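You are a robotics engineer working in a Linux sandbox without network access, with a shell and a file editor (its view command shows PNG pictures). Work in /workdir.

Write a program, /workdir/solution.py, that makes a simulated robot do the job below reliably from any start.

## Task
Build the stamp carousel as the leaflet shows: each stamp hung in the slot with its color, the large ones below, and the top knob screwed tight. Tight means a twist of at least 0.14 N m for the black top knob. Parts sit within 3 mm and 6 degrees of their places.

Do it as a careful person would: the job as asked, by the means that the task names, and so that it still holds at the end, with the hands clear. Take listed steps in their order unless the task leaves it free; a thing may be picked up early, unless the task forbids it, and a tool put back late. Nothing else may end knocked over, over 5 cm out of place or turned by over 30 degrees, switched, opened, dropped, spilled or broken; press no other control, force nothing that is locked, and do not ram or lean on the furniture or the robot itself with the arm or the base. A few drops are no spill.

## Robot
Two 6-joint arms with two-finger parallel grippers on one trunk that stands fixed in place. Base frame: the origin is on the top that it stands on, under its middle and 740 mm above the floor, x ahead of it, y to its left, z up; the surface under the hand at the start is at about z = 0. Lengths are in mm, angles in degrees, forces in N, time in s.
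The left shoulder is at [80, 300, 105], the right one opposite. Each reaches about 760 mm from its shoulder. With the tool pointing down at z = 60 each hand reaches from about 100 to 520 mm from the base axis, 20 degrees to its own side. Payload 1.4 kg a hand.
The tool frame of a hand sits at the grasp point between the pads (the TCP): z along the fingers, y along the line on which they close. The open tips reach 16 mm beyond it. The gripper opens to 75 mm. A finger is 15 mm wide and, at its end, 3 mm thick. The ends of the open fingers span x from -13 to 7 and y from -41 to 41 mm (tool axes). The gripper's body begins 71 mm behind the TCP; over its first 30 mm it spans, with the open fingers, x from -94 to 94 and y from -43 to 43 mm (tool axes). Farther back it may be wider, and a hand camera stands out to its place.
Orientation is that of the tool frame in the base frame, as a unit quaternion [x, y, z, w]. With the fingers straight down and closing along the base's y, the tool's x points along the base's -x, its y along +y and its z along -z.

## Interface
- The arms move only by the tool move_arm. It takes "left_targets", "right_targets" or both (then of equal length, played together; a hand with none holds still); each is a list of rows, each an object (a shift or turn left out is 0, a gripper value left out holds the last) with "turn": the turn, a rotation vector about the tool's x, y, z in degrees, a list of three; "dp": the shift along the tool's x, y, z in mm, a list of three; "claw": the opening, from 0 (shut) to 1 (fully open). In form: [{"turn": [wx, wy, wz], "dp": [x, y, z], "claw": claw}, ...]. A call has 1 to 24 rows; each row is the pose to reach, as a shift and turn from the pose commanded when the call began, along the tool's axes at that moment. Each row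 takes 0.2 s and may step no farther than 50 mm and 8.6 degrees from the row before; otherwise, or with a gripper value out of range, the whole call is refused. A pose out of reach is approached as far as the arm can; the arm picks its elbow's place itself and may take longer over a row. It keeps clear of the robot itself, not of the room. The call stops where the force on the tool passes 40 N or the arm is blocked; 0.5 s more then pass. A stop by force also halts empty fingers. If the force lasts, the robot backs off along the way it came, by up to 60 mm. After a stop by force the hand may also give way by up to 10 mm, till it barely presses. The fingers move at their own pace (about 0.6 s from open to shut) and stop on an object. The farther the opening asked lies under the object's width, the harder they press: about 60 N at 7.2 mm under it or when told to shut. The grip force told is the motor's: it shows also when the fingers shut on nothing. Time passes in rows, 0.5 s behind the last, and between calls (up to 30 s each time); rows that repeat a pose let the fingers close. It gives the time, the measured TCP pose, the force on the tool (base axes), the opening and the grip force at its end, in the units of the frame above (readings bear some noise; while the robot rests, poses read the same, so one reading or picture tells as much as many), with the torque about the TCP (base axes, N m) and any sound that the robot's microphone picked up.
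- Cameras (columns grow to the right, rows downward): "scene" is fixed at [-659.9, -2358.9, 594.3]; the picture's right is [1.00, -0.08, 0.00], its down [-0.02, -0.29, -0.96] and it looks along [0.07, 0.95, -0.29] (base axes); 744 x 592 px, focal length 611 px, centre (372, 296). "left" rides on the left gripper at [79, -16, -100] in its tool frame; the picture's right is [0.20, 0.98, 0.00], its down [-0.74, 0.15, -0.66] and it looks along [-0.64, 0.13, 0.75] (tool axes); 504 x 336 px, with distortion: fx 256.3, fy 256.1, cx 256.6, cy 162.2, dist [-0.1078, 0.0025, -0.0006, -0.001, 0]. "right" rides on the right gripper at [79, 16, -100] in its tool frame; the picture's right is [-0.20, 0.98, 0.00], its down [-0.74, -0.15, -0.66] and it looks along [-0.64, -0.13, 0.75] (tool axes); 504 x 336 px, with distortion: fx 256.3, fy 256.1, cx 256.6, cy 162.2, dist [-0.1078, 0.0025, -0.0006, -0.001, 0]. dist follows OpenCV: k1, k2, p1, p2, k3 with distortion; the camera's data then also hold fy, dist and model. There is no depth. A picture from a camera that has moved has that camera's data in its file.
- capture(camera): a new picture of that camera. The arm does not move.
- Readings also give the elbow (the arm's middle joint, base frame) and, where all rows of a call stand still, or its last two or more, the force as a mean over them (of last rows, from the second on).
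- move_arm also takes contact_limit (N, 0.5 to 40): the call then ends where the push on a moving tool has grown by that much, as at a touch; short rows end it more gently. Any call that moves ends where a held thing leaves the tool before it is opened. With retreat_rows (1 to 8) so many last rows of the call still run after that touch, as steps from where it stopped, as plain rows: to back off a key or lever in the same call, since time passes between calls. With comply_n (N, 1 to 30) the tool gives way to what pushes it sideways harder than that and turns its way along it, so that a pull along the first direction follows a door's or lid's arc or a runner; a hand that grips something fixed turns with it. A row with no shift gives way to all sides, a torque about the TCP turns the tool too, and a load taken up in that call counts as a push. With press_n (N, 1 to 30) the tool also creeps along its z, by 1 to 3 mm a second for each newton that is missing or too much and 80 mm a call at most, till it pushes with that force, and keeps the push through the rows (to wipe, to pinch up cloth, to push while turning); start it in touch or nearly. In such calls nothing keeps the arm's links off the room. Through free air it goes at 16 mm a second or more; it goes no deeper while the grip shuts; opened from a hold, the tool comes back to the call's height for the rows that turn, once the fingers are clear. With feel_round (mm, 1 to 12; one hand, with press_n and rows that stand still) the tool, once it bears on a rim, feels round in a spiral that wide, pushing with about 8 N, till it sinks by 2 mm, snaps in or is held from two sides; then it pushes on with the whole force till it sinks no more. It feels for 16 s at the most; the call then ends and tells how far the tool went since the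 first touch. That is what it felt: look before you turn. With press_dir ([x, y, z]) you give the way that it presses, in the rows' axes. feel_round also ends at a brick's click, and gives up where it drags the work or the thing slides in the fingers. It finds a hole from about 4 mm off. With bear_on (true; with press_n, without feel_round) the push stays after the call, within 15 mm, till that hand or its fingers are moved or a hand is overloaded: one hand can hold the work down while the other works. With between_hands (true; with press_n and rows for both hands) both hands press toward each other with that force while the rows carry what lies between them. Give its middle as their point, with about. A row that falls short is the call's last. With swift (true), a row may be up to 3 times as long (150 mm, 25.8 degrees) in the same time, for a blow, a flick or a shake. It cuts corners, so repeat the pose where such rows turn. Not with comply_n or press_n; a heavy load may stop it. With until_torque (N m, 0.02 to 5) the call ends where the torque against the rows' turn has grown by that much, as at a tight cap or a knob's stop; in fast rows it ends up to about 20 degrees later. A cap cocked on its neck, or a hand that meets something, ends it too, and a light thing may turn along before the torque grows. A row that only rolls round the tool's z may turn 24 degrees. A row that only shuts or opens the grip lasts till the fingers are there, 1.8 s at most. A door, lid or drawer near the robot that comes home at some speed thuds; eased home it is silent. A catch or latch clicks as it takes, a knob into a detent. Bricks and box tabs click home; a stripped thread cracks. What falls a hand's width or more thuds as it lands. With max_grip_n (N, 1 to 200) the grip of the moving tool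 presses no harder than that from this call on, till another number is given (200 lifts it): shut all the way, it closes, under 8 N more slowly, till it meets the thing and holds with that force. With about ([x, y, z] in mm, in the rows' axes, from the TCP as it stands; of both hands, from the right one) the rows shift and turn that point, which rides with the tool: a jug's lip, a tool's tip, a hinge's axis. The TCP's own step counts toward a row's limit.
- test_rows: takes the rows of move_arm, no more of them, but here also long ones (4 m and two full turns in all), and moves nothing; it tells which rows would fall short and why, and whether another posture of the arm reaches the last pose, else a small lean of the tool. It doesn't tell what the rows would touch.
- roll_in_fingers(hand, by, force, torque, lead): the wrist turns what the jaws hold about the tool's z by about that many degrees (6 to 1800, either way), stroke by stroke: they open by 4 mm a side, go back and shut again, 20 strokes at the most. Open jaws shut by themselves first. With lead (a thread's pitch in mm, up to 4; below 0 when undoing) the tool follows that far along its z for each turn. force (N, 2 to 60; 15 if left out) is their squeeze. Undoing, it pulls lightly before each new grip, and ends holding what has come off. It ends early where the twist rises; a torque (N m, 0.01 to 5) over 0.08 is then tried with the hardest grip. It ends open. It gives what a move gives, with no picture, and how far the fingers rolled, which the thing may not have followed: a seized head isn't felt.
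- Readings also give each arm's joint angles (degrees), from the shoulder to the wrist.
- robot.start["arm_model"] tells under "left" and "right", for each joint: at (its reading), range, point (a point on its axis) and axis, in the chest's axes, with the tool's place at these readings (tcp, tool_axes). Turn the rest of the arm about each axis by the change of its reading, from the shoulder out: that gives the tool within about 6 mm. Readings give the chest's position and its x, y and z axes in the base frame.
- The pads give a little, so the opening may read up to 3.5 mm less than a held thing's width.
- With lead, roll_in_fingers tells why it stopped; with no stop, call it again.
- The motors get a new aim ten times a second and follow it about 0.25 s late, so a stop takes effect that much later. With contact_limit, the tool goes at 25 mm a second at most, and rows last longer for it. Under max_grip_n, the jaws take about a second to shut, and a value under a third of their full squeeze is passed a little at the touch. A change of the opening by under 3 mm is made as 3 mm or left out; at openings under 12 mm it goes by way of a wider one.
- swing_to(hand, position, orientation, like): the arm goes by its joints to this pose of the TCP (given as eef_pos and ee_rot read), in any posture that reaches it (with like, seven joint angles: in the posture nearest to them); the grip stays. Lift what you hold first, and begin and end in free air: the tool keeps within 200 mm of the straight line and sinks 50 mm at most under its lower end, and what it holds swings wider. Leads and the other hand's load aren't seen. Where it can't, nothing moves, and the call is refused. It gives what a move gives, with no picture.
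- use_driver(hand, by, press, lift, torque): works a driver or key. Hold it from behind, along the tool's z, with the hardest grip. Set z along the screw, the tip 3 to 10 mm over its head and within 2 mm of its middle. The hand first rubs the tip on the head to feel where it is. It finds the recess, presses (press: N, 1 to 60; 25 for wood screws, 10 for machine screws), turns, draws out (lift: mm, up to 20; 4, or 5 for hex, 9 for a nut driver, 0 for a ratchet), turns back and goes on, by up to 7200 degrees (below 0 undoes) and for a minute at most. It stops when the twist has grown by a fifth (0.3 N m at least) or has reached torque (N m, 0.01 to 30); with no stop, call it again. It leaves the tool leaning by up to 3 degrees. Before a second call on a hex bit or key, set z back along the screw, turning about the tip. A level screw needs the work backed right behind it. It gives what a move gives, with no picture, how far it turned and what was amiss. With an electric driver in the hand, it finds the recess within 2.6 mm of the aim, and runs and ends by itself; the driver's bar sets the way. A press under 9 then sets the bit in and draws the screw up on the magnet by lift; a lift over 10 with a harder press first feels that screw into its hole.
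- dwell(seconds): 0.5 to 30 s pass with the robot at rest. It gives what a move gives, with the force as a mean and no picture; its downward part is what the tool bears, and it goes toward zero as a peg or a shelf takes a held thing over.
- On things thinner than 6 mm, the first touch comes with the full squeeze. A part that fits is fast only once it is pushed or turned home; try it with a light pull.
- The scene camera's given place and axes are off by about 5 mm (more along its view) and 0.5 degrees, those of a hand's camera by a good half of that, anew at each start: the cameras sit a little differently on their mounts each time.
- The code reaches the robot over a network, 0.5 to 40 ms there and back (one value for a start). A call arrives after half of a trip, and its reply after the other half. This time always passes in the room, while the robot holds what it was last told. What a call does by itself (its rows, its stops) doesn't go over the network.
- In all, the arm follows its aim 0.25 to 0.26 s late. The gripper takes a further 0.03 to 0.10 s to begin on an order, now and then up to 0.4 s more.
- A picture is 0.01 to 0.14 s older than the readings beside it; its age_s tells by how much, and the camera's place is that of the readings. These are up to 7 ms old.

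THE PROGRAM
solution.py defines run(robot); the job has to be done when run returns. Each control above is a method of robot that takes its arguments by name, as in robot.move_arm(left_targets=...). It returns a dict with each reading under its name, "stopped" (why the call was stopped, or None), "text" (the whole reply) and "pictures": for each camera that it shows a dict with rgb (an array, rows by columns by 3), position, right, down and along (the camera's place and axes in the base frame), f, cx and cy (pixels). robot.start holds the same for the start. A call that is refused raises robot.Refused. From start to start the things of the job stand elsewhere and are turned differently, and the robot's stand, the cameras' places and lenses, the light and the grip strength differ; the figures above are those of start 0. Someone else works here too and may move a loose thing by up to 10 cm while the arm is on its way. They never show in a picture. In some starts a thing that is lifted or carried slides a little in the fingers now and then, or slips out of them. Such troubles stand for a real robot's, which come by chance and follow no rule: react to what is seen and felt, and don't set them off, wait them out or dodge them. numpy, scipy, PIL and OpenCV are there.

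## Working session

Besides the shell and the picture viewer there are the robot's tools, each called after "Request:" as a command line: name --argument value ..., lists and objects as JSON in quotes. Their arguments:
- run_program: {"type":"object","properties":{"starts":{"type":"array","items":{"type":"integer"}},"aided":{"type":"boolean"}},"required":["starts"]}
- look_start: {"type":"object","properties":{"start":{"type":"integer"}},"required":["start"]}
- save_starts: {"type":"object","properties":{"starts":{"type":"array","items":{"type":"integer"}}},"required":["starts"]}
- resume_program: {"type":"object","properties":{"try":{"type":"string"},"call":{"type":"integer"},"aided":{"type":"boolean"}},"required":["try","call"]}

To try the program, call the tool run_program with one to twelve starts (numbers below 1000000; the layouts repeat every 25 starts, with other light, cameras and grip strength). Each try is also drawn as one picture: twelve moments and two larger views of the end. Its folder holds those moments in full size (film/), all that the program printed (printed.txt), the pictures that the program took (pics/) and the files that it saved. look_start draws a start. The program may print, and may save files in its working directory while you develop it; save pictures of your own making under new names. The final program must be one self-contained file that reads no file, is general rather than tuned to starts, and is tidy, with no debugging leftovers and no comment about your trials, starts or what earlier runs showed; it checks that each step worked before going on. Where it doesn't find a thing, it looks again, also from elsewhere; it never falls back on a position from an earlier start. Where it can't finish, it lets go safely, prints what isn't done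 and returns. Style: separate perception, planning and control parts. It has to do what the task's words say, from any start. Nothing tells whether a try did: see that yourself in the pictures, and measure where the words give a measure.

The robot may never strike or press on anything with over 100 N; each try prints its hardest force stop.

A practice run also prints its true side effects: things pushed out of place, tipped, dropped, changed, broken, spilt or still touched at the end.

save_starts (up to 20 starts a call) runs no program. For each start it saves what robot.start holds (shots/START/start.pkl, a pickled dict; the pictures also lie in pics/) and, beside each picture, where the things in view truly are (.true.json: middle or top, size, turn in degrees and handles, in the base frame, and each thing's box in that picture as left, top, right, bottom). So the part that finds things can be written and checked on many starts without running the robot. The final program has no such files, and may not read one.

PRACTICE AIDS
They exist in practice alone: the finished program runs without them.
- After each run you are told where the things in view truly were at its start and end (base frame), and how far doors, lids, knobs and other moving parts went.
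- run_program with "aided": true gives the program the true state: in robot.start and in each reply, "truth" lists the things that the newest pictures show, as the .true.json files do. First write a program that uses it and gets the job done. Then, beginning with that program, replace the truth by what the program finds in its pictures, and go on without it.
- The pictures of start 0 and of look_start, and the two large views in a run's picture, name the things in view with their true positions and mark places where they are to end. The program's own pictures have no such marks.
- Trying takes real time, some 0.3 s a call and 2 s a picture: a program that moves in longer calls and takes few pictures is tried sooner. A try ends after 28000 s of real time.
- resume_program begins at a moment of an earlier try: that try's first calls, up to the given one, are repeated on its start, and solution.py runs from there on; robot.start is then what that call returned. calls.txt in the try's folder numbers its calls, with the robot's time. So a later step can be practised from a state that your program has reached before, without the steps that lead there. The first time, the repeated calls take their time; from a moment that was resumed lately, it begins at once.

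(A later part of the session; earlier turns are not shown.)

```bash
cd /workdir && cat src/f_scene.py
```

```text
# ======================================================================================
# Perception: what is known of the parts, kept up to date with every picture
# ======================================================================================

class Part:
    """A part of the kit. label is the evidence that a stamp's label is on its -y side."""

    def __init__(self, kind, place):
        self.kind, self.shape, self.place = kind, SHAPES[kind], place
        self.color, self.dots, self.label = None, None, 0.0
        self.fitted, self.tight, self.lost, self.abandoned = kind == "foot", False, False, False
        self.inspected, self.reseated, self.taken = 0, 0, []

    def __str__(self):
        return self.kind.replace(" ", f" {self.color} ") if self.color else self.kind

    @property
    def pose(self):
        return self.place.pose

    @property
    def centre(self):
        return apply(self.pose, [self.shape.middle * UP])[0]

    @property
    def hulls(self):
        pose = self.pose
        return [apply(pose, points) for points in self.shape.bulk]

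    @property
    def resting(self):
        return isinstance(self.place, Place) and not self.lost

    @property
    def lying(self):
        return self.resting and lean_of(self.pose) > 45

    def distance(self, points):
        """How far the points are beside the part, seen from above."""
        x, y, radius = column(np.concatenate(self.hulls))[:3]
        return np.linalg.norm(points[..., :2] - [x, y], axis=-1) - radius

    def note_label(self, evidence):
        """Adds evidence, and turns the stamp's frame round if the label is on the other side."""
        self.label += evidence
        if self.label < 0:
            self.label, half_turn = -self.label, standing(0, 0, 0, 180)
            if isinstance(self.place, Place):
                self.place.rest = self.place.rest @ half_turn
            else:
                self.place.offset = self.place.offset @ half_turn


class Scene:
    """The parts that were found. Its pose is that of the post, on which the carousel is built."""

    TABLE = (-30, 620)

    def __init__(self):
        self.map, self.parts = Map(), []

    def all_of(self, kind):
        return [part for part in self.parts if part.kind == kind]

    def one(self, kind):
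        return next(iter(self.all_of(kind)), None)

    def held_by(self, arm):
        return next((part for part in self.parts if getattr(part.place, "base", None) is arm), None)

    def missing(self):
        return [kind for kind, count in COUNTS.items() if len(self.all_of(kind)) < count]

    @property
    def pose(self):
        return standing(*self.one("foot").pose[:2, 3])

    def wheel_for(self, stamp):
        return next(self.one(wheel) for wheel in CARRIES if CARRIES[wheel] == stamp.kind)

    def seat_of(self, stamp, out=0.0, up=0.0):
        """The pose of a stamp in the slot of its color."""
        wheel = self.wheel_for(stamp)
        return wheel.pose @ slot_pose(wheel.kind, wheel.dots.index(stamp.color) * 360 / len(wheel.dots), out, up)

    def miss_of(self, stamp):
        """The twist from its seat to a stamp, taken at its head: x runs along the rim, y toward the post."""
        head = standing(0, 0, STAMPS[stamp.kind][3])
        return to_twist(inverse(self.seat_of(stamp) @ head) @ stamp.pose @ head)

    def settle(self, part):
        """Notes where a part that leaves the fingers will come to rest."""
        pose = part.pose
        on_post = inverse(self.pose) @ pose
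        if part.kind in SEATS and np.linalg.norm(on_post[:2, 3]) < 8 and pose[2, 3] < POST_TOP + 3:
            height = np.clip(pose[2, 3], SEATS["knob"], KNOB_START) if part.kind == "knob" else SEATS[part.kind]
            part.place = Attached(self, standing(0, 0, height, yaw_of(on_post)))
        elif part.kind in STAMPS and self.wheel_for(part).fitted and np.linalg.norm(self.miss_of(part)[:3]) < 18:
            part.place = Attached(self.wheel_for(part), inverse(self.wheel_for(part).pose) @ self.seat_of(part))
        else:
            rest = min(rests_of(part.kind), key=lambda rest: np.linalg.norm(rest[2, :3] - pose[2, :3]))
            part.place, part.lost = Place(pose, rest), pose[2, 3] > rest[2, 3] + 5

    def unblocked(self, view, pose, middle, ignore=()):
        """The view without the parts that may hide one at this pose."""
        camera, hulls = view.pose, []
        reach = np.linalg.norm(pose[:2, 3] - camera[:2, 3])
        height = apply(pose, [middle * UP])[0, 2]
        for part in self.parts:
            if part not in ignore and not part.lost:
                nearer = np.linalg.norm(part.pose[:2, 3] - camera[:2, 3]) < reach - 5
                hulls += [hull for hull in part.hulls
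                          if hull[:, 2].min() > height - 1.5 or (nearer and hull[:, 2].max() > pose[2, 3] + 6)]
        return view.without([apply(inverse(camera), hull) for hull in hulls])

    def view_of(self, view, part):
        return self.unblocked(view, part.pose, part.shape.middle, [part])

    @staticmethod
    def best_views(views, point, count):
        merits = np.array([sight_quality(view, view.pose[None], point[None], 12)[0, 0]
                           / np.linalg.norm(view.pose[:3, 3] - point) for view in views])
        return [views[index] for index in np.argsort(-merits)[:count] if merits[index] > 3e-4]

    def sight(self, view, part, slack=3.0):
        """Fits a resting part near its place in one picture, and keeps a good fit for the map."""
        pose = inverse(view.pose) @ part.pose
        middle = apply(pose, [part.shape.middle * UP])[0]
        if (not 30 < middle[2] < 700 or np.any(abs(view.project(middle) - view.centre) > 0.6 * view.size)
                or view.model.hides(view.joints, part.centre)):
            return None
        view = self.view_of(view, part)
        wide = np.clip(slack * view.focal[0] / middle[2], 3, 10)
        fit = fit_shape(view, part.shape, pose, (slack, slack, 1.2, 0.6, 0.6, 5), (wide, 0.7 * wide, 3, 2, 1.5),
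                        pivot=inverse(part.place.rest))
        if fit.samples < 25:
            return None
        if fit.support > 0.66:
            self.map.sightings.append(Sighting(view, fit, part.place))
            if part.kind in STAMPS:
                part.note_label(label_evidence(view, part.kind, view.pose @ fit.pose))
        return fit

    def find_wheels(self, views):
        """Wheels show their whole pose in one picture, so the arms are first calibrated on them."""
        grid = table_grid(self.TABLE, (-750, 1100), 5)
        for view, kind in itertools.product(views, WHEELS):
            fit = find_wheel(view, kind, grid)
            if fit and all(wheel.resting and wheel.dots is None for wheel in self.all_of(kind)):
                if not self.one(kind):
                    self.parts.append(Part(kind, Place(view.pose @ fit.pose)))
                wheel = self.one(kind)
                turn = yaw_of(wheel.pose) - yaw_of(view.pose @ fit.pose)
                pose = fit.pose @ standing(0, 0, 0, turn - wrap(turn, 360 / WHEELS[kind][1]))
                fit = fit_shape(view, wheel.shape, pose, (15, 15, 25, 4, 4, 6), (2, 1.5))
                self.map.sightings.append(Sighting(view, fit, wheel.place))
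        self.map.adjust((300, 100, 30, 10, 3, 3))

    def is_taken(self, point, ignore=None, room=6.0):
        return any(part.distance(point) < room for part in self.parts if part.resting and part is not ignore)

    def candidates(self, views, kind, grid, count, sought=None, rest=np.eye(4)):
        """The likeliest places of such a part that no other part explains, with their scores.
        For a known part that is sought, its last place is among them."""
        middle = apply(rest, [SHAPES[kind].middle * UP])[0, 2]
        spots = blob_spots(views, grid, middle, 75 if kind == "foot" else 20)
        spots = [spot for spot in spots if body_room(*spot) > 0.4 * SHAPES[kind].radius]
        spots, found = ([sought.centre * [1, 1, 0]] if sought else []) + spots, []
        for spot in itertools.islice((spot for spot in spots if not self.is_taken(spot, sought)), count):
            best = [self.unblocked(view, standing(*spot), middle, [sought])
                    for view in self.best_views(views, spot + middle * UP, 3)]
            if best:
                found.append((*trial(best, kind, spot, rest), kind))
        return found

    def discover(self, views, kinds, stretch, least):
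        """Adds the missing parts of these kinds that can be found on this stretch of the table.
        Returns the other places at which one may be, the likeliest first."""
        views = [view for view in views if self.map.knows(view.model)]
        grid = table_grid((self.TABLE[0], self.pose[0, 3] + 205) if self.one("foot") else self.TABLE, stretch, 3)
        count = 8 + sum(COUNTS[kind] - len(self.all_of(kind)) for kind in kinds) + 30 * ("foot" in kinds)
        found = [one for kind in kinds if kind in self.missing() for one in self.candidates(views, kind, grid, count)]
        found, new = sorted(found, key=lambda one: -one[0]), []
        for score, place, kind in found:
            if score > least and kind in self.missing() and not self.is_taken(place.pose[:3, 3]):
                new.append(Part(kind, place))
                self.parts.append(new[-1])
        for view, part in itertools.product(views, new):
            self.sight(view, part, 4)
        self.map.adjust((10, 3))
        leads = [place.pose[:3, 3] for score, place, kind in found if kind in self.missing()]
        return [lead for lead in leads if not self.is_taken(lead)]

    def read_colors(self, views):
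        """Names the colors of the stamps and dots that have none yet."""
        for kind in STAMPS:
            new = [stamp for stamp in self.all_of(kind) if not stamp.color]
            free = [name for name in PALETTES[kind] if all(stamp.color != name for stamp in self.all_of(kind))]
            colors = [median_color([handle_color(self.view_of(view, stamp), kind, stamp.pose)
                                    for view in self.best_views(views, stamp.centre, 5)]) for stamp in new]
            for stamp, name in zip(new, name_colors(colors, free) if new else ()):
                stamp.color = name
        for wheel in (part for part in self.parts if part.kind in WHEELS and not part.dots):
            colors = np.array([dot_colors(self.view_of(view, wheel), wheel.kind, wheel.pose)
                               for view in self.best_views(views, wheel.centre, 7)])
            wheel.dots = name_colors([median_color(dot) for dot in np.swapaxes(colors, 0, 1)], PALETTES[wheel.kind])

    def review(self, view, skip=None):
        """Checks the resting parts against a new picture, and follows those that were moved."""
        fits = {part: self.sight(view, part) for part in self.parts if part.resting and part is not skip}
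        self.map.adjust()
        for part, fit in fits.items():
            if fit and fit.support < 0.42 and fit.samples > 40 and (part.color or part.dots or part.kind not in PALETTES):
                self.refind([view], part, 125, 0.7)

    @staticmethod
    def by_dots(view, wheel, pose):
        """The wheel's pose, turned by whole slots so that the dots' colors are in their places."""
        slots = len(wheel.dots)
        distances = color_distances(dot_colors(view, wheel.kind, pose), wheel.dots)
        shift = np.argmin([np.trace(np.roll(distances, -shift, 0)) + 1.2 * (shift > 0) for shift in range(slots)])
        return pose @ standing(0, 0, 0, shift * 360 / slots)

    def refind(self, views, part, reach, least):
        """Looks for a part up to reach from where it was; tells whether it was found."""
        x, y = part.pose[:2, 3]
        if part.kind in WHEELS:
            grid = table_grid((x - reach - 110, x + reach + 110), (y - reach - 110, y + reach + 110), 5)
            fits = [(view, find_wheel(view, part.kind, grid)) for view in views]
            found = [(fit.support, Place(self.by_dots(view, part, view.pose @ fit.pose))) for view, fit in fits if fit]
        else:
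            grid = table_grid((x - reach, x + reach), (y - reach, y + reach), 3)
            found = [one[:2] for rest in rests_of(part.kind)[::2]
                     for one in self.candidates(views, part.kind, grid, int(reach / 20) + 1, part, rest)]
        for score, place in sorted(found, key=lambda one: -one[0]):
            if part.color:
                color = median_color([handle_color(view, part.kind, place.pose) for view in views])
                score *= color_distances([color], [part.color])[0, 0] < 0.3
            if score > least:
                part.place, part.lost, part.label = place, False, 0.0
                for view in views:
                    self.sight(view, part)
                self.map.adjust()
                return True
        return False

    def check_yaw(self, view, stamp):
        """Turns a standing stamp on the map if a close picture shows its block clearly better that way."""
        view, pose = self.view_of(view, stamp), inverse(view.pose) @ stamp.pose
        fits = [fit_shape(view, stamp.shape, pose @ turn, (4, 4, 1.2, 0.6, 0.6, 8), (8, 5, 3, 2, 1.5))
                for turn in standing(0, 0, 0, [0, 20, -20, 40, -40, 60, -60, 80, -80])]
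        best = max(fits, key=lambda fit: fit.support)
        if best.support > max(0.66, fits[0].support + 0.03) and gap(fits[0].pose, best.pose)[1] > 5:
            stamp.place = Place(view.pose @ best.pose)
            stamp.label *= gap(pose, best.pose)[1] < 40

    def measure(self, view, part):
        """The pose of a resting part as this picture shows it, if it is near its place."""
        if part.kind in STAMPS and not part.lying:
            self.check_yaw(view, part)
        rest, fit = part.place.rest, self.sight(view, part, 4)
        if not fit or fit.support < 0.55:
            return None
        level = view.pose @ fit.pose @ inverse(rest)
        return standing(*level[:3, 3], yaw_of(level)) @ part.place.rest

    def measure_held(self, view, part, shape=None):
        """Corrects how the part sits in the fingers; tells whether the picture shows it there.
        It can slide, pitch and spin between the jaws, but hardly move across them."""
        shape, hold, back = shape or CLOSE_SHAPES[part.kind], part.place.offset, inverse(view.model.mount)
        tool, stamp = inverse(hold), part.kind in STAMPS
        pivot = standing(0, 0, (tool @ [0, 0, 7, 1])[2], heading(tool[:3, 1]) - 90)
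        if stamp:
            view = self.unblocked(view, part.pose, shape.middle, [part, self.wheel_for(part)])
        plain = not stamp or shows_block(view, shape, back @ hold)
        slack, enough = ((2, 0.8, 2, 1, 4, 7), 0.8) if plain else ((1.5, 0.8, 1.5, 0.5, 1, 0.1), 0.6)
        slips = [frame(rot(1, pitch), slide * UP) for pitch, slide in ((0, 0), (8, 0), (-8, 0), (0, -5), (16, -2), (-16, -2))]
        slips += list(standing(0, 0, 0, [16, -16, 34, -34, 56, -56, 80, -80])) * (stamp and plain)
        best = fit_near(view, shape, back @ hold, slack, pivot, slips, enough)
        if best.merit < 0.5:
            return False
        part.place.offset = inverse(back) @ best.pose
        part.label *= gap(hold, part.place.offset)[1] < 40
        if stamp and shape is CLOSE_SHAPES[part.kind]:
            part.note_label(label_evidence(view, part.kind, view.pose @ best.pose))
        return True

    def measure_wheel(self, view, wheel):
        """Corrects the pose of a wheel on the post; tells whether the picture shows it there."""
        view, back = self.view_of(view, wheel), inverse(view.pose)
        level = self.pose @ standing(0, 0, SEATS[wheel.kind], yaw_of(wheel.pose))
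        best = best_fit((fit_shape(view, wheel.shape, back @ level @ standing(0, 0, 0, turn), (2, 2, 1.5, 1, 1, 8),
                                   (8, 5, 3, 2, 1.5), back @ level) for turn in (0, 7, -7, 14, -14, 21, -21, 28)), 0.8)
        if best.merit < 0.62 or best.samples < 50:
            return False
        wheel.place.offset = inverse(self.pose) @ self.by_dots(view, wheel, view.pose @ best.pose)
        return True

    def measure_hung(self, view, stamp):
        """Corrects how a stamp hangs in its slot; tells whether the picture shows it there."""
        wheel, seat = self.wheel_for(stamp), self.seat_of(stamp)
        view = self.unblocked(view, seat, stamp.shape.middle, [stamp, wheel])
        shape, pose = hung_shape(wheel.kind), inverse(view.pose) @ seat @ standing(0, 0, 0, self.miss_of(stamp)[5])
        plain = shows_block(view, shape, pose)
        slips = [*standing(0, [0, -5, -10]), *standing(0, 0, 0, [12, -12, 26, -26, 45, -45] * plain)]
        best = fit_near(view, shape, pose, (1, 3, 0.4, 1, 1, 7 if plain else 0.1), standing(0, 0, shape.middle), slips, 0.78)
        if best.merit < 0.48:
            return False
        stamp.place, stamp.lost = Attached(wheel, inverse(wheel.pose) @ view.pose @ best.pose), False
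        return True

    def measure_threaded(self, view, part):
        """Corrects the pose of a part on the post; tells whether the picture shows it at its place."""
        fit = fit_shape(self.view_of(view, part), part.shape, inverse(view.pose) @ part.pose, (1, 1, 4, 1, 1, 3),
                        (8, 5, 3, 2, 1.5))
        x, y, z = (inverse(self.pose) @ view.pose @ fit.pose)[:3, 3]
        seated = fit.support > 0.5 and -4.5 < z - SEATS[part.kind] < (12 if part.kind == "knob" else 4.5)
        if seated:
            part.place.offset = standing(x, y, z)
        return seated
```

```bash
cd /workdir && cat src/g_space.py src/k_control.py
```

```text
# ======================================================================================
# Planning: free space, routes and places to look from
# ======================================================================================

def balls(points, radius):
    return np.concatenate([points, np.broadcast_to(radius, points.shape[:-1])[..., None]], -1)


def hand_balls(hand, opening):
    """The fingers, gripper and camera as balls (x, y, z, radius) in the tool's frame."""
    pieces = [balls(box(np.linspace(-83, -3, 6), np.linspace(-40, 40, 6), [-73]), 12),
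              balls(box((-69, -44, -19), (-26, 0, 26), [-102]), 27),
              balls(np.array([[22, 0, -116], [42, -5, -116], [62, -10, -116]]) * [1, SIDES[hand], 1], 14),
              balls(np.array([[87, -17 * SIDES[hand], -110]]), 27)]
    for z in (14.5, 9, 2, -7, -18, -31, -45, -54):
        back, radius = np.interp(z, FINGER[:, 0], FINGER[:, 1]), np.interp(z, FINGER[:, 0], FINGER[:, 2]) / 2
        x = np.linspace(back + radius, FINGER_EDGE - radius, int((FINGER_EDGE - back) / (6 + radius)) + 1)
        pieces.append(balls(box(x, np.array([-1, 1]) * (opening / 2 + radius), [z]), radius))
    return np.concatenate(pieces)


def arm_balls(points):
    """Balls along the arm from the middle of the upper arm to the wrist."""
    shares = np.array([[3, 3, 0, 0], [1.5, 4.5, 0, 0], [0, 6, 0, 0], [0, 5, 1, 0], [0, 4, 2, 0], [0, 3, 3, 0],
                       [0, 2, 4, 0], [0, 1, 5, 0], [0, 0, 6, 0], [0, 0, 3, 3], [0, 0, 0, 6]]) / 6
    return balls(shares @ points, 46)


def own_room(joints, hand):
    """The room between a hand and the base plates and upper arms, its own and the parked arm's.
    The robot stops the hand well short of them, at a room of about 7."""
    spheres = np.array([(-56, 0, -59, 67), (82, -18.5 * SIDES[hand], -120, 19), (-4.5, 52, -61, 20), (-4.5, -52, -61, 20),
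                        (1, 41, -5, 13.5), (1, -41, -5, 13.5)])
    points, tools = links(joints)
    centres = apply(tools, spheres[:, :3])
    other = next(other for other in SIDES if other != hand)
    plate, across, room = box([2], (-71, 71), [46]), (arm_base(other) - arm_base(hand))[:3, 3], []
    for start, end, radius in ((*plate, 37.5), (points[:, None, 0], points[:, None, 1], 46),
                               (*plate + across, 47), (*links(parked(other))[0][:2] + across, 52)):
        share = np.clip(np.sum((centres - start) * (end - start), -1) / np.sum((end - start) ** 2, -1), 0, 1)
        room.append(np.linalg.norm(centres - start - share[..., None] * (end - start), axis=-1) - spheres[:, 3] - radius)
    return 7 + np.min(room, (0, 2)) / 2


@dataclass
class Bench:
    """The bounds of the work: its sides, the leaflets that lean back from a line in front and end
    on the left, and the edge beyond which other work lies flat on the table to the right."""
    sides: tuple
    front: float = 540.0
    leaflets_end: float = np.inf
    other_work: float = -np.inf

    def room(self, x, y, z):
        ahead = np.maximum(0.88 * (self.front + 0.5 * z - x), y - self.leaflets_end)
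        beside = np.minimum(y - self.sides[0], self.sides[1] - y)
        return np.minimum(np.minimum(ahead, beside), np.maximum(y - self.other_work, z - 32))


class Space:
    """What an arm has to keep clear of: upright columns, the robot's body, the bench's bounds and a floor."""

    FAR, TIP_GRACE = 30.0, 11.0

    def __init__(self, model, columns, bench, floor=0.0):
        self.model, self.bench, self.floor = model, bench, floor
        self.columns = np.array(columns, np.float32)

    def around(self, spheres):
        """The clearance, up to FAR, of each set of balls in a stack."""
        x, y, z, radius = np.moveaxis(spheres.astype(np.float32), -1, 0)
        free = np.minimum((np.minimum(self.bench.room(x, y, z), body_room(x, y, z)) - radius).min(-1), self.FAR)
        low = np.stack([(axis - radius).min(-1) for axis in (x, y, z)], -1)[:, None] - self.FAR
        high = np.stack([(axis + radius).max(-1) for axis in (x, y, z)], -1)[:, None] + self.FAR
        cx, cy, size, bottom, top = self.columns.T
        close = np.all((low < np.c_[cx + size, cy + size, top]) & (high > np.c_[cx - size, cy - size, bottom]), -1)
        for index in np.flatnonzero(close.any(0)):
            near = close[:, index]
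            beside = np.hypot(x[near] - cx[index], y[near] - cy[index]) - size[index]
            beyond = np.maximum(bottom[index] - z[near], z[near] - top[index])
            distance = np.hypot(np.maximum(beside, 0), np.maximum(beyond, 0))
            distance += np.minimum(np.maximum(beside, beyond), 0) - radius[near]
            free[near] = np.minimum(free[near], distance.min(-1))
        return free

    def rooms(self, joints, opening, load=None):
        """For each setting of the joints: the room around the arm and the points that it carries,
        and their height. The fingertips count as higher than they are, as they have to reach down."""
        free, height = np.full((2, len(joints)), -99.0)
        local = hand_balls(self.model.hand, opening)
        valid = np.flatnonzero(joint_room(joints) > 0.5)
        for some in np.split(valid, np.arange(500, len(valid), 500)) if len(valid) else ():
            points, tools = self.model.links(joints[some])
            hand = balls(apply(tools, local[:, :3]), local[:, 3])
            height[some] = np.min(hand[..., 2] - local[:, 3] + self.TIP_GRACE * (local[:, 2] > -10), -1)
            free[some] = np.min([self.around(hand), self.around(arm_balls(points)),
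                                 own_room(joints[some], self.model.hand)], 0)
            if load is not None:
                carried = apply(tools, load)
                height[some] = np.minimum(height[some], carried[..., 2].min(-1))
                free[some] = np.minimum(free[some], self.around(balls(carried, 0)))
        return free, height

    def clearance(self, joints, opening):
        free, height = self.rooms(joints, opening)
        return np.minimum(free, height - self.floor)

    def costs(self, tools, opening):
        """For each sequence of tool poses: how awkward it is, and infinity where it is not possible."""
        joints = self.model.joints(tools)
        room = joint_ease(joints).min(-1)
        free = np.zeros(room.shape)
        free[room > 3] = self.clearance(joints[room > 3].reshape(-1, 6), opening).reshape(-1, tools.shape[-3]).min(1)
        costs = 7 * np.clip(1 - room / 15, 0, 1) ** 4 + 4 * np.clip(1 - free / 14, 0, 1) ** 2
        costs += np.sum((abs(joints[..., 4:]).max(-2) / [80, 160]) ** 2, -1)
        return np.where(free > 3, costs, np.inf)


def joint_ease(joints):
    """The joints' room to their limits, where a stretched elbow counts as a limit too."""
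    return np.minimum(joint_room(joints), np.nan_to_num((joints[..., 2] - FOREARM_BEND) ** 2 / 60, nan=-90))


def joint_line(start, goal):
    return np.linspace(start, goal, int(abs(goal - start) @ JOINT_LEVERS / 22) + 2)


def find_route(space, start, goal, opening, load=None, margin=22.0):
    """A clear path of the joints, or None. Trees grow from both ends, mostly upward, until they meet."""
    tightest, lowest = space.rooms(np.array([start, goal]), opening, load)
    places = links(np.array([start, goal]))[1][:, :3, 3]

    def farthest(a, b):
        """How far the line from a to b is clear. Near the ends, room and height need only grow."""
        line = joint_line(a, b)[1:]
        away = np.linalg.norm(links(line)[1][:, None, :3, 3] - places, axis=2)
        free, height = space.rooms(line, opening, load)
        clear = ((free >= np.minimum(margin, (tightest - 1.5 + 0.15 * away).min(1)))
                 & (height >= np.minimum(space.floor + margin, (lowest - 3 + 0.2 * away).min(1))))
        return b if clear.all() else line[clear.argmin() - 2] if clear.argmin() > 1 else None

    def grow(branches, target):
        branch = min(branches, key=lambda branch: np.linalg.norm((branch[-1] - target) * JOINT_LEVERS))
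        tip = farthest(branch[-1], target)
        if tip is not None:
            branches.append(branch + [tip])
        return tip

    def shortened(stops):
        stops = [a + (b - a) * share for a, b in zip(stops, stops[1:]) for share in (0, 0.33, 0.67)] + [goal]
        path, at = [start], 0
        while at < len(stops) - 1:
            at = next((to for to in range(len(stops) - 1, at, -1) if farthest(stops[at], stops[to]) is stops[to]), at + 1)
            path.extend(joint_line(path[-1], stops[at])[1:])
        return np.array(path[1:])

    chance, trees = np.random.default_rng(0), ([[start]], [[goal]])
    if farthest(start, goal) is goal:
        return joint_line(start, goal)[1:]
    for attempt in range(200):
        side = attempt % 2
        target = trees[side][chance.integers(len(trees[side]))][-1] + chance.uniform(8, 40) * chance.normal(
            [0, -0.7, -0.2, -0.3, 0, 0], [0.6, 0.6, 0.7, 0.6, 0.3, 0.4])
        tip = grow(trees[side], np.clip(target, JOINT_LOW + 4, JOINT_HIGH - 4))
        if tip is not None and grow(trees[1 - side], tip) is tip:
            return shortened(trees[0][-1] + trees[1][-1][-2::-1])
    return None


def high_lookouts():
    """Settings of the joints that hold the hand above the tallest thing of the kit."""
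    raised = solve_joints(np.array([tool_pose((reach, 0, 265), 0, tilt)
                                    for reach, tilt in ((230, 29), (310, 29), (390, 33), (470, 47))]))
    turns = [(swivel, 0, 0, 0, sway, roll) for swivel in range(-90, 91, 15) for sway in (-25, 0, 25)
             for roll in (-110, -60, 0, 60, 110)]
    return (raised[:, None] + np.array(turns)).reshape(-1, 6)


def choose_lookouts(space, view, points, need, most):
    """Lookouts that together show each point as often as is needed, and the need that is left."""
    settings = high_lookouts()
    settings = settings[space.clearance(settings, SHUT) > 22]
    quality = sight_quality(view, space.model.camera(settings), points)
    chosen = []
    while len(chosen) < most and len(settings):
        gains = np.minimum(quality, need).sum(1)
        best = gains.argmax()
        if gains[best] < 0.015 * len(points):
            break
        chosen.append(settings[best])
        need = np.maximum(need - quality[best], 0)
        quality[abs(settings - settings[best]).max(1) < 28] = 0
    return sorted(chosen, key=lambda joints: (joints[5], joints[0])), need


# ======================================================================================
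# Control: moving a soft arm precisely
# ======================================================================================

class Stopped(Trouble):
    """The robot ended a move before its last row."""


class Friction:
    """How far each joint trails its command, learned from the moves made."""

    USUAL = np.array([[0.42, 0.0, 0.0], [0.38, 0.15, -0.1], [0.45, 0.13, -0.25],
                      [0.95, 0.38, -0.05], [0.9, 0.8, 0.0], [0.7, 0.0, 0.0]])
    FIRMNESS = np.diag([2.0, 40.0, 3.0])
    SOFTNESS = np.array([0.72, 0.72, 0.72, 5.7, 5.7, 5.7])

    def __init__(self):
        self.normal = np.tile(self.FIRMNESS, (6, 1, 1))
        self.moment = self.USUAL @ self.FIRMNESS
        self.terms = self.USUAL.copy()
        self.payload = 0.0

    def band(self, joints):
        """The middle and half the width of the range of commands at which a joint stays put."""
        sag = self.SOFTNESS * gravity_load(joints, 0, self.payload)
        return self.terms[:, 2] - sag, self.terms[:, 0] + self.terms[:, 1] * abs(gravity_load(joints))

    def learn(self, joints, short, sense):
        """Takes in by how much the joints that moved in this sense fell short."""
        causes = np.stack([sense, sense * abs(gravity_load(joints)), np.ones(6)], 1)
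        causes *= ((sense != 0) & (abs(short) < 0.7))[:, None]
        self.normal += causes[:, :, None] * causes[:, None]
        self.moment += causes * (np.sum(causes * self.terms, 1) + short)[:, None]
        self.terms = np.linalg.solve(self.normal, self.moment[..., None])[..., 0]


def paced(path, speed, ease):
    """Rows along a path of joints, about speed mm each; with ease they die down at the end."""
    steps = np.maximum(np.linalg.norm(np.diff(links(path)[1][:, :3, 3], axis=0), axis=1),
                       5 * abs(np.diff(path, axis=0)).max(1))
    length = np.r_[0, np.cumsum(steps + 1e-6)]
    places, step = [0.0], 0.0
    while places[-1] < length[-1]:
        left = length[-1] - places[-1]
        step = min(speed, step + 14, 0.42 * left + 0.25 if ease else 0.6 * left + 5)
        places.append(places[-1] + step)
    return np.stack([np.interp(places[1:], length, joint) for joint in path.T], 1)


class Arm:
    """One arm: its readings, its model and the moves that it can make."""

    ROWS, ROW_SHIFT, ROW_TURN = 24, 48.0, 8.3

    def __init__(self, robot, hand, model):
        self.robot, self.hand, self.model = robot, hand, model
        self.friction = Friction()
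        self.claw, self.sense = 1.0, np.zeros(6)
        self._read(robot.start)
        self.command = self.joints.copy()

    def _read(self, reply):
        """Takes the joints from all that tells about them: their own readings and the tool's pose."""
        angles, side = reply[f"{self.hand}_joint angles"], -SIDES[self.hand]
        joints = np.array([side * angles[0], angles[1], angles[3], angles[4], side * (angles[5] - 90),
                           side * angles[6]])
        told = frame(Rotation.from_quat(reply[f"{self.hand}_ee_rot"]).as_matrix(), reply[f"{self.hand}_eef_pos"])
        misses = to_twist(inverse(arm_base(self.hand) @ links(joints + 0.01 * np.eye(7, 6, -1))[1]) @ told)
        slope = (misses[0] - misses[1:]).T / 0.01
        self.joints = joints + np.linalg.solve(slope.T @ slope + 2.5 * np.eye(6), slope.T @ misses[0])
        self.opening = reply[f"{self.hand}_width"]
        self.torque = reply[f"{self.hand}_wrist_torque"][2]

    @property
    def pose(self):
        return self.model.tool(self.joints, self.sense)

    @property
    def strain(self):
        """Each joint's push as a share of its friction: beyond 1, something holds it back."""
        middle, half = self.friction.band(self.joints)
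        return (self.command - self.joints - middle) / half

    @property
    def behind(self):
        """A small level step against the way in which a push from below bends the soft wrist."""
        return self.pose[:3, :3] @ (TOOL_OFFSET + WRIST / 2 * UP) * [-0.01, -0.01, 0]

    def synchronize(self):
        """Makes the robot's commanded pose a known one, where the arm is."""
        self.command = np.clip(self.joints + self.friction.band(self.joints)[0], JOINT_LOW + 1, JOINT_HIGH - 1)
        pose = arm_base(self.hand) @ links(self.command)[1]
        try:
            self._read(self.robot.swing_to(hand=self.hand, position=pose[:3, 3].tolist(),
                                           orientation=Rotation.from_matrix(pose[:3, :3]).as_quat().tolist()))
        except self.robot.Refused:
            self.command = self.joints.copy()

    def _rows(self, commands):
        steps = to_twist(inverse(links(self.command)[1]) @ links(commands)[1])
        return {f"{self.hand}_targets": [{"dp": step[:3].tolist(), "turn": step[3:].tolist(), "claw": self.claw}
                                         for step in steps]}

    def send(self, commands, **options):
        """Plays these joint commands, a row for each, and more where a step is too long for one."""
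        rows = [self.command]
        for command in np.clip(commands, JOINT_LOW + 0.3, JOINT_HIGH - 0.3):
            shift, turn = gap(*links([rows[-1], command])[1])
            count = int(1.05 * max(shift / self.ROW_SHIFT, turn / self.ROW_TURN)) + 1
            rows.extend(np.linspace(rows[-1], command, count + 1)[1:])
        for end in range(len(rows), 1, -self.ROWS)[::-1]:
            batch = rows[max(end - self.ROWS, 1):end]
            try:
                reply = self.robot.move_arm(**self._rows(batch), **options)
            except self.robot.Refused as refusal:
                raise Stopped(refusal) from None
            self._read(reply)
            self.command = batch[-1]
            hindrance = reply["stopped"] or next((reply[key] for key in reply if "out of reach" in key), None)
            if hindrance:
                self.synchronize()
                raise Stopped(hindrance)

    def _leading(self, rows):
        """Commands that are ahead of these joints by their friction, and the way each pushes at the end."""
        pushes = [np.clip(self.strain, -1, 1)]
        for move in np.diff(rows, axis=0, prepend=[self.joints]):
            pushes.append(np.clip(pushes[-1] + move / 0.2, -1, 1))
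            self.sense = np.clip(self.sense + move / 0.2, -1, 1)
        middle, half = self.friction.band(rows)
        return rows + middle + half * pushes[1:], pushes[-1]

    def push_through(self, rows, **options):
        """Plays these joints, a row for each, and keeps pushing at the end."""
        self.send(self._leading(rows)[0], **options)

    def relax(self):
        self.send([self.joints + self.friction.band(self.joints)[0]])

    def follow(self, path, speed=38.0, end="rest"):
        """Leads the joints along the path.

        It ends at "rest", eased in with the joints relaxed, the same after a "touch" that may
        have held it back, still pushing ("push"), or just "roughly".
        """
        eased = end in ("rest", "touch")
        rows = paced(np.vstack([self.joints, path]), speed, eased)
        slid = abs(rows[-1] - np.vstack([self.joints, rows])[-9:][0]) > 0.7
        commands, push = self._leading(rows)
        if eased:
            commands = np.vstack([commands, commands[-1] - np.outer([0, 0.5, 1], self.friction.band(rows[-1])[1] * push)])
        self.send(commands)
        if end == "rest":
            self.friction.learn(self.joints, rows[-1] - self.joints, np.rint(push) * slid)

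    def joints_along(self, poses):
        """The readings at which the tool is at these poses, when it comes there along them."""
        moves = np.diff(self.model.joints(poses), axis=0, prepend=[self.model.joints(self.pose)])
        path = self.model.joints(poses, np.clip(self.sense + np.cumsum(moves, 0) / 0.2, -1, 1))
        if joint_room(path).min() < 0:
            raise Trouble("out of reach")
        return path

    def assure(self, poses):
        """Makes sure that the robot will let the tool pass these poses, and not halt it near its body."""
        path = self.joints_along(poses)
        middle, half = self.friction.band(path)
        commands = path + middle + half * np.sign(np.diff(path, axis=0, prepend=[self.joints]))
        with suppress(self.robot.Refused):
            if any("fall short" in key for key in self.robot.test_rows(**self._rows(commands))):
                raise Trouble("the hand would come too near the robot's body")

    def slide(self, *poses, speed=10.0, end="rest"):
        """Moves the tool through the poses on straight lines."""
        lines = [between(a, b, np.linspace(0, 1, int(sum(gap(a, b)) / 8) + 2)[1:])
                 for a, b in zip((self.pose,) + poses, poses)]
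        self.follow(self.joints_along(np.concatenate(lines)), speed, end)

    def grip(self, opening, force=200):
        self.claw = float(np.clip(opening / FULL_OPENING, 0, 1))
        self.send([self.command], max_grip_n=force)
```

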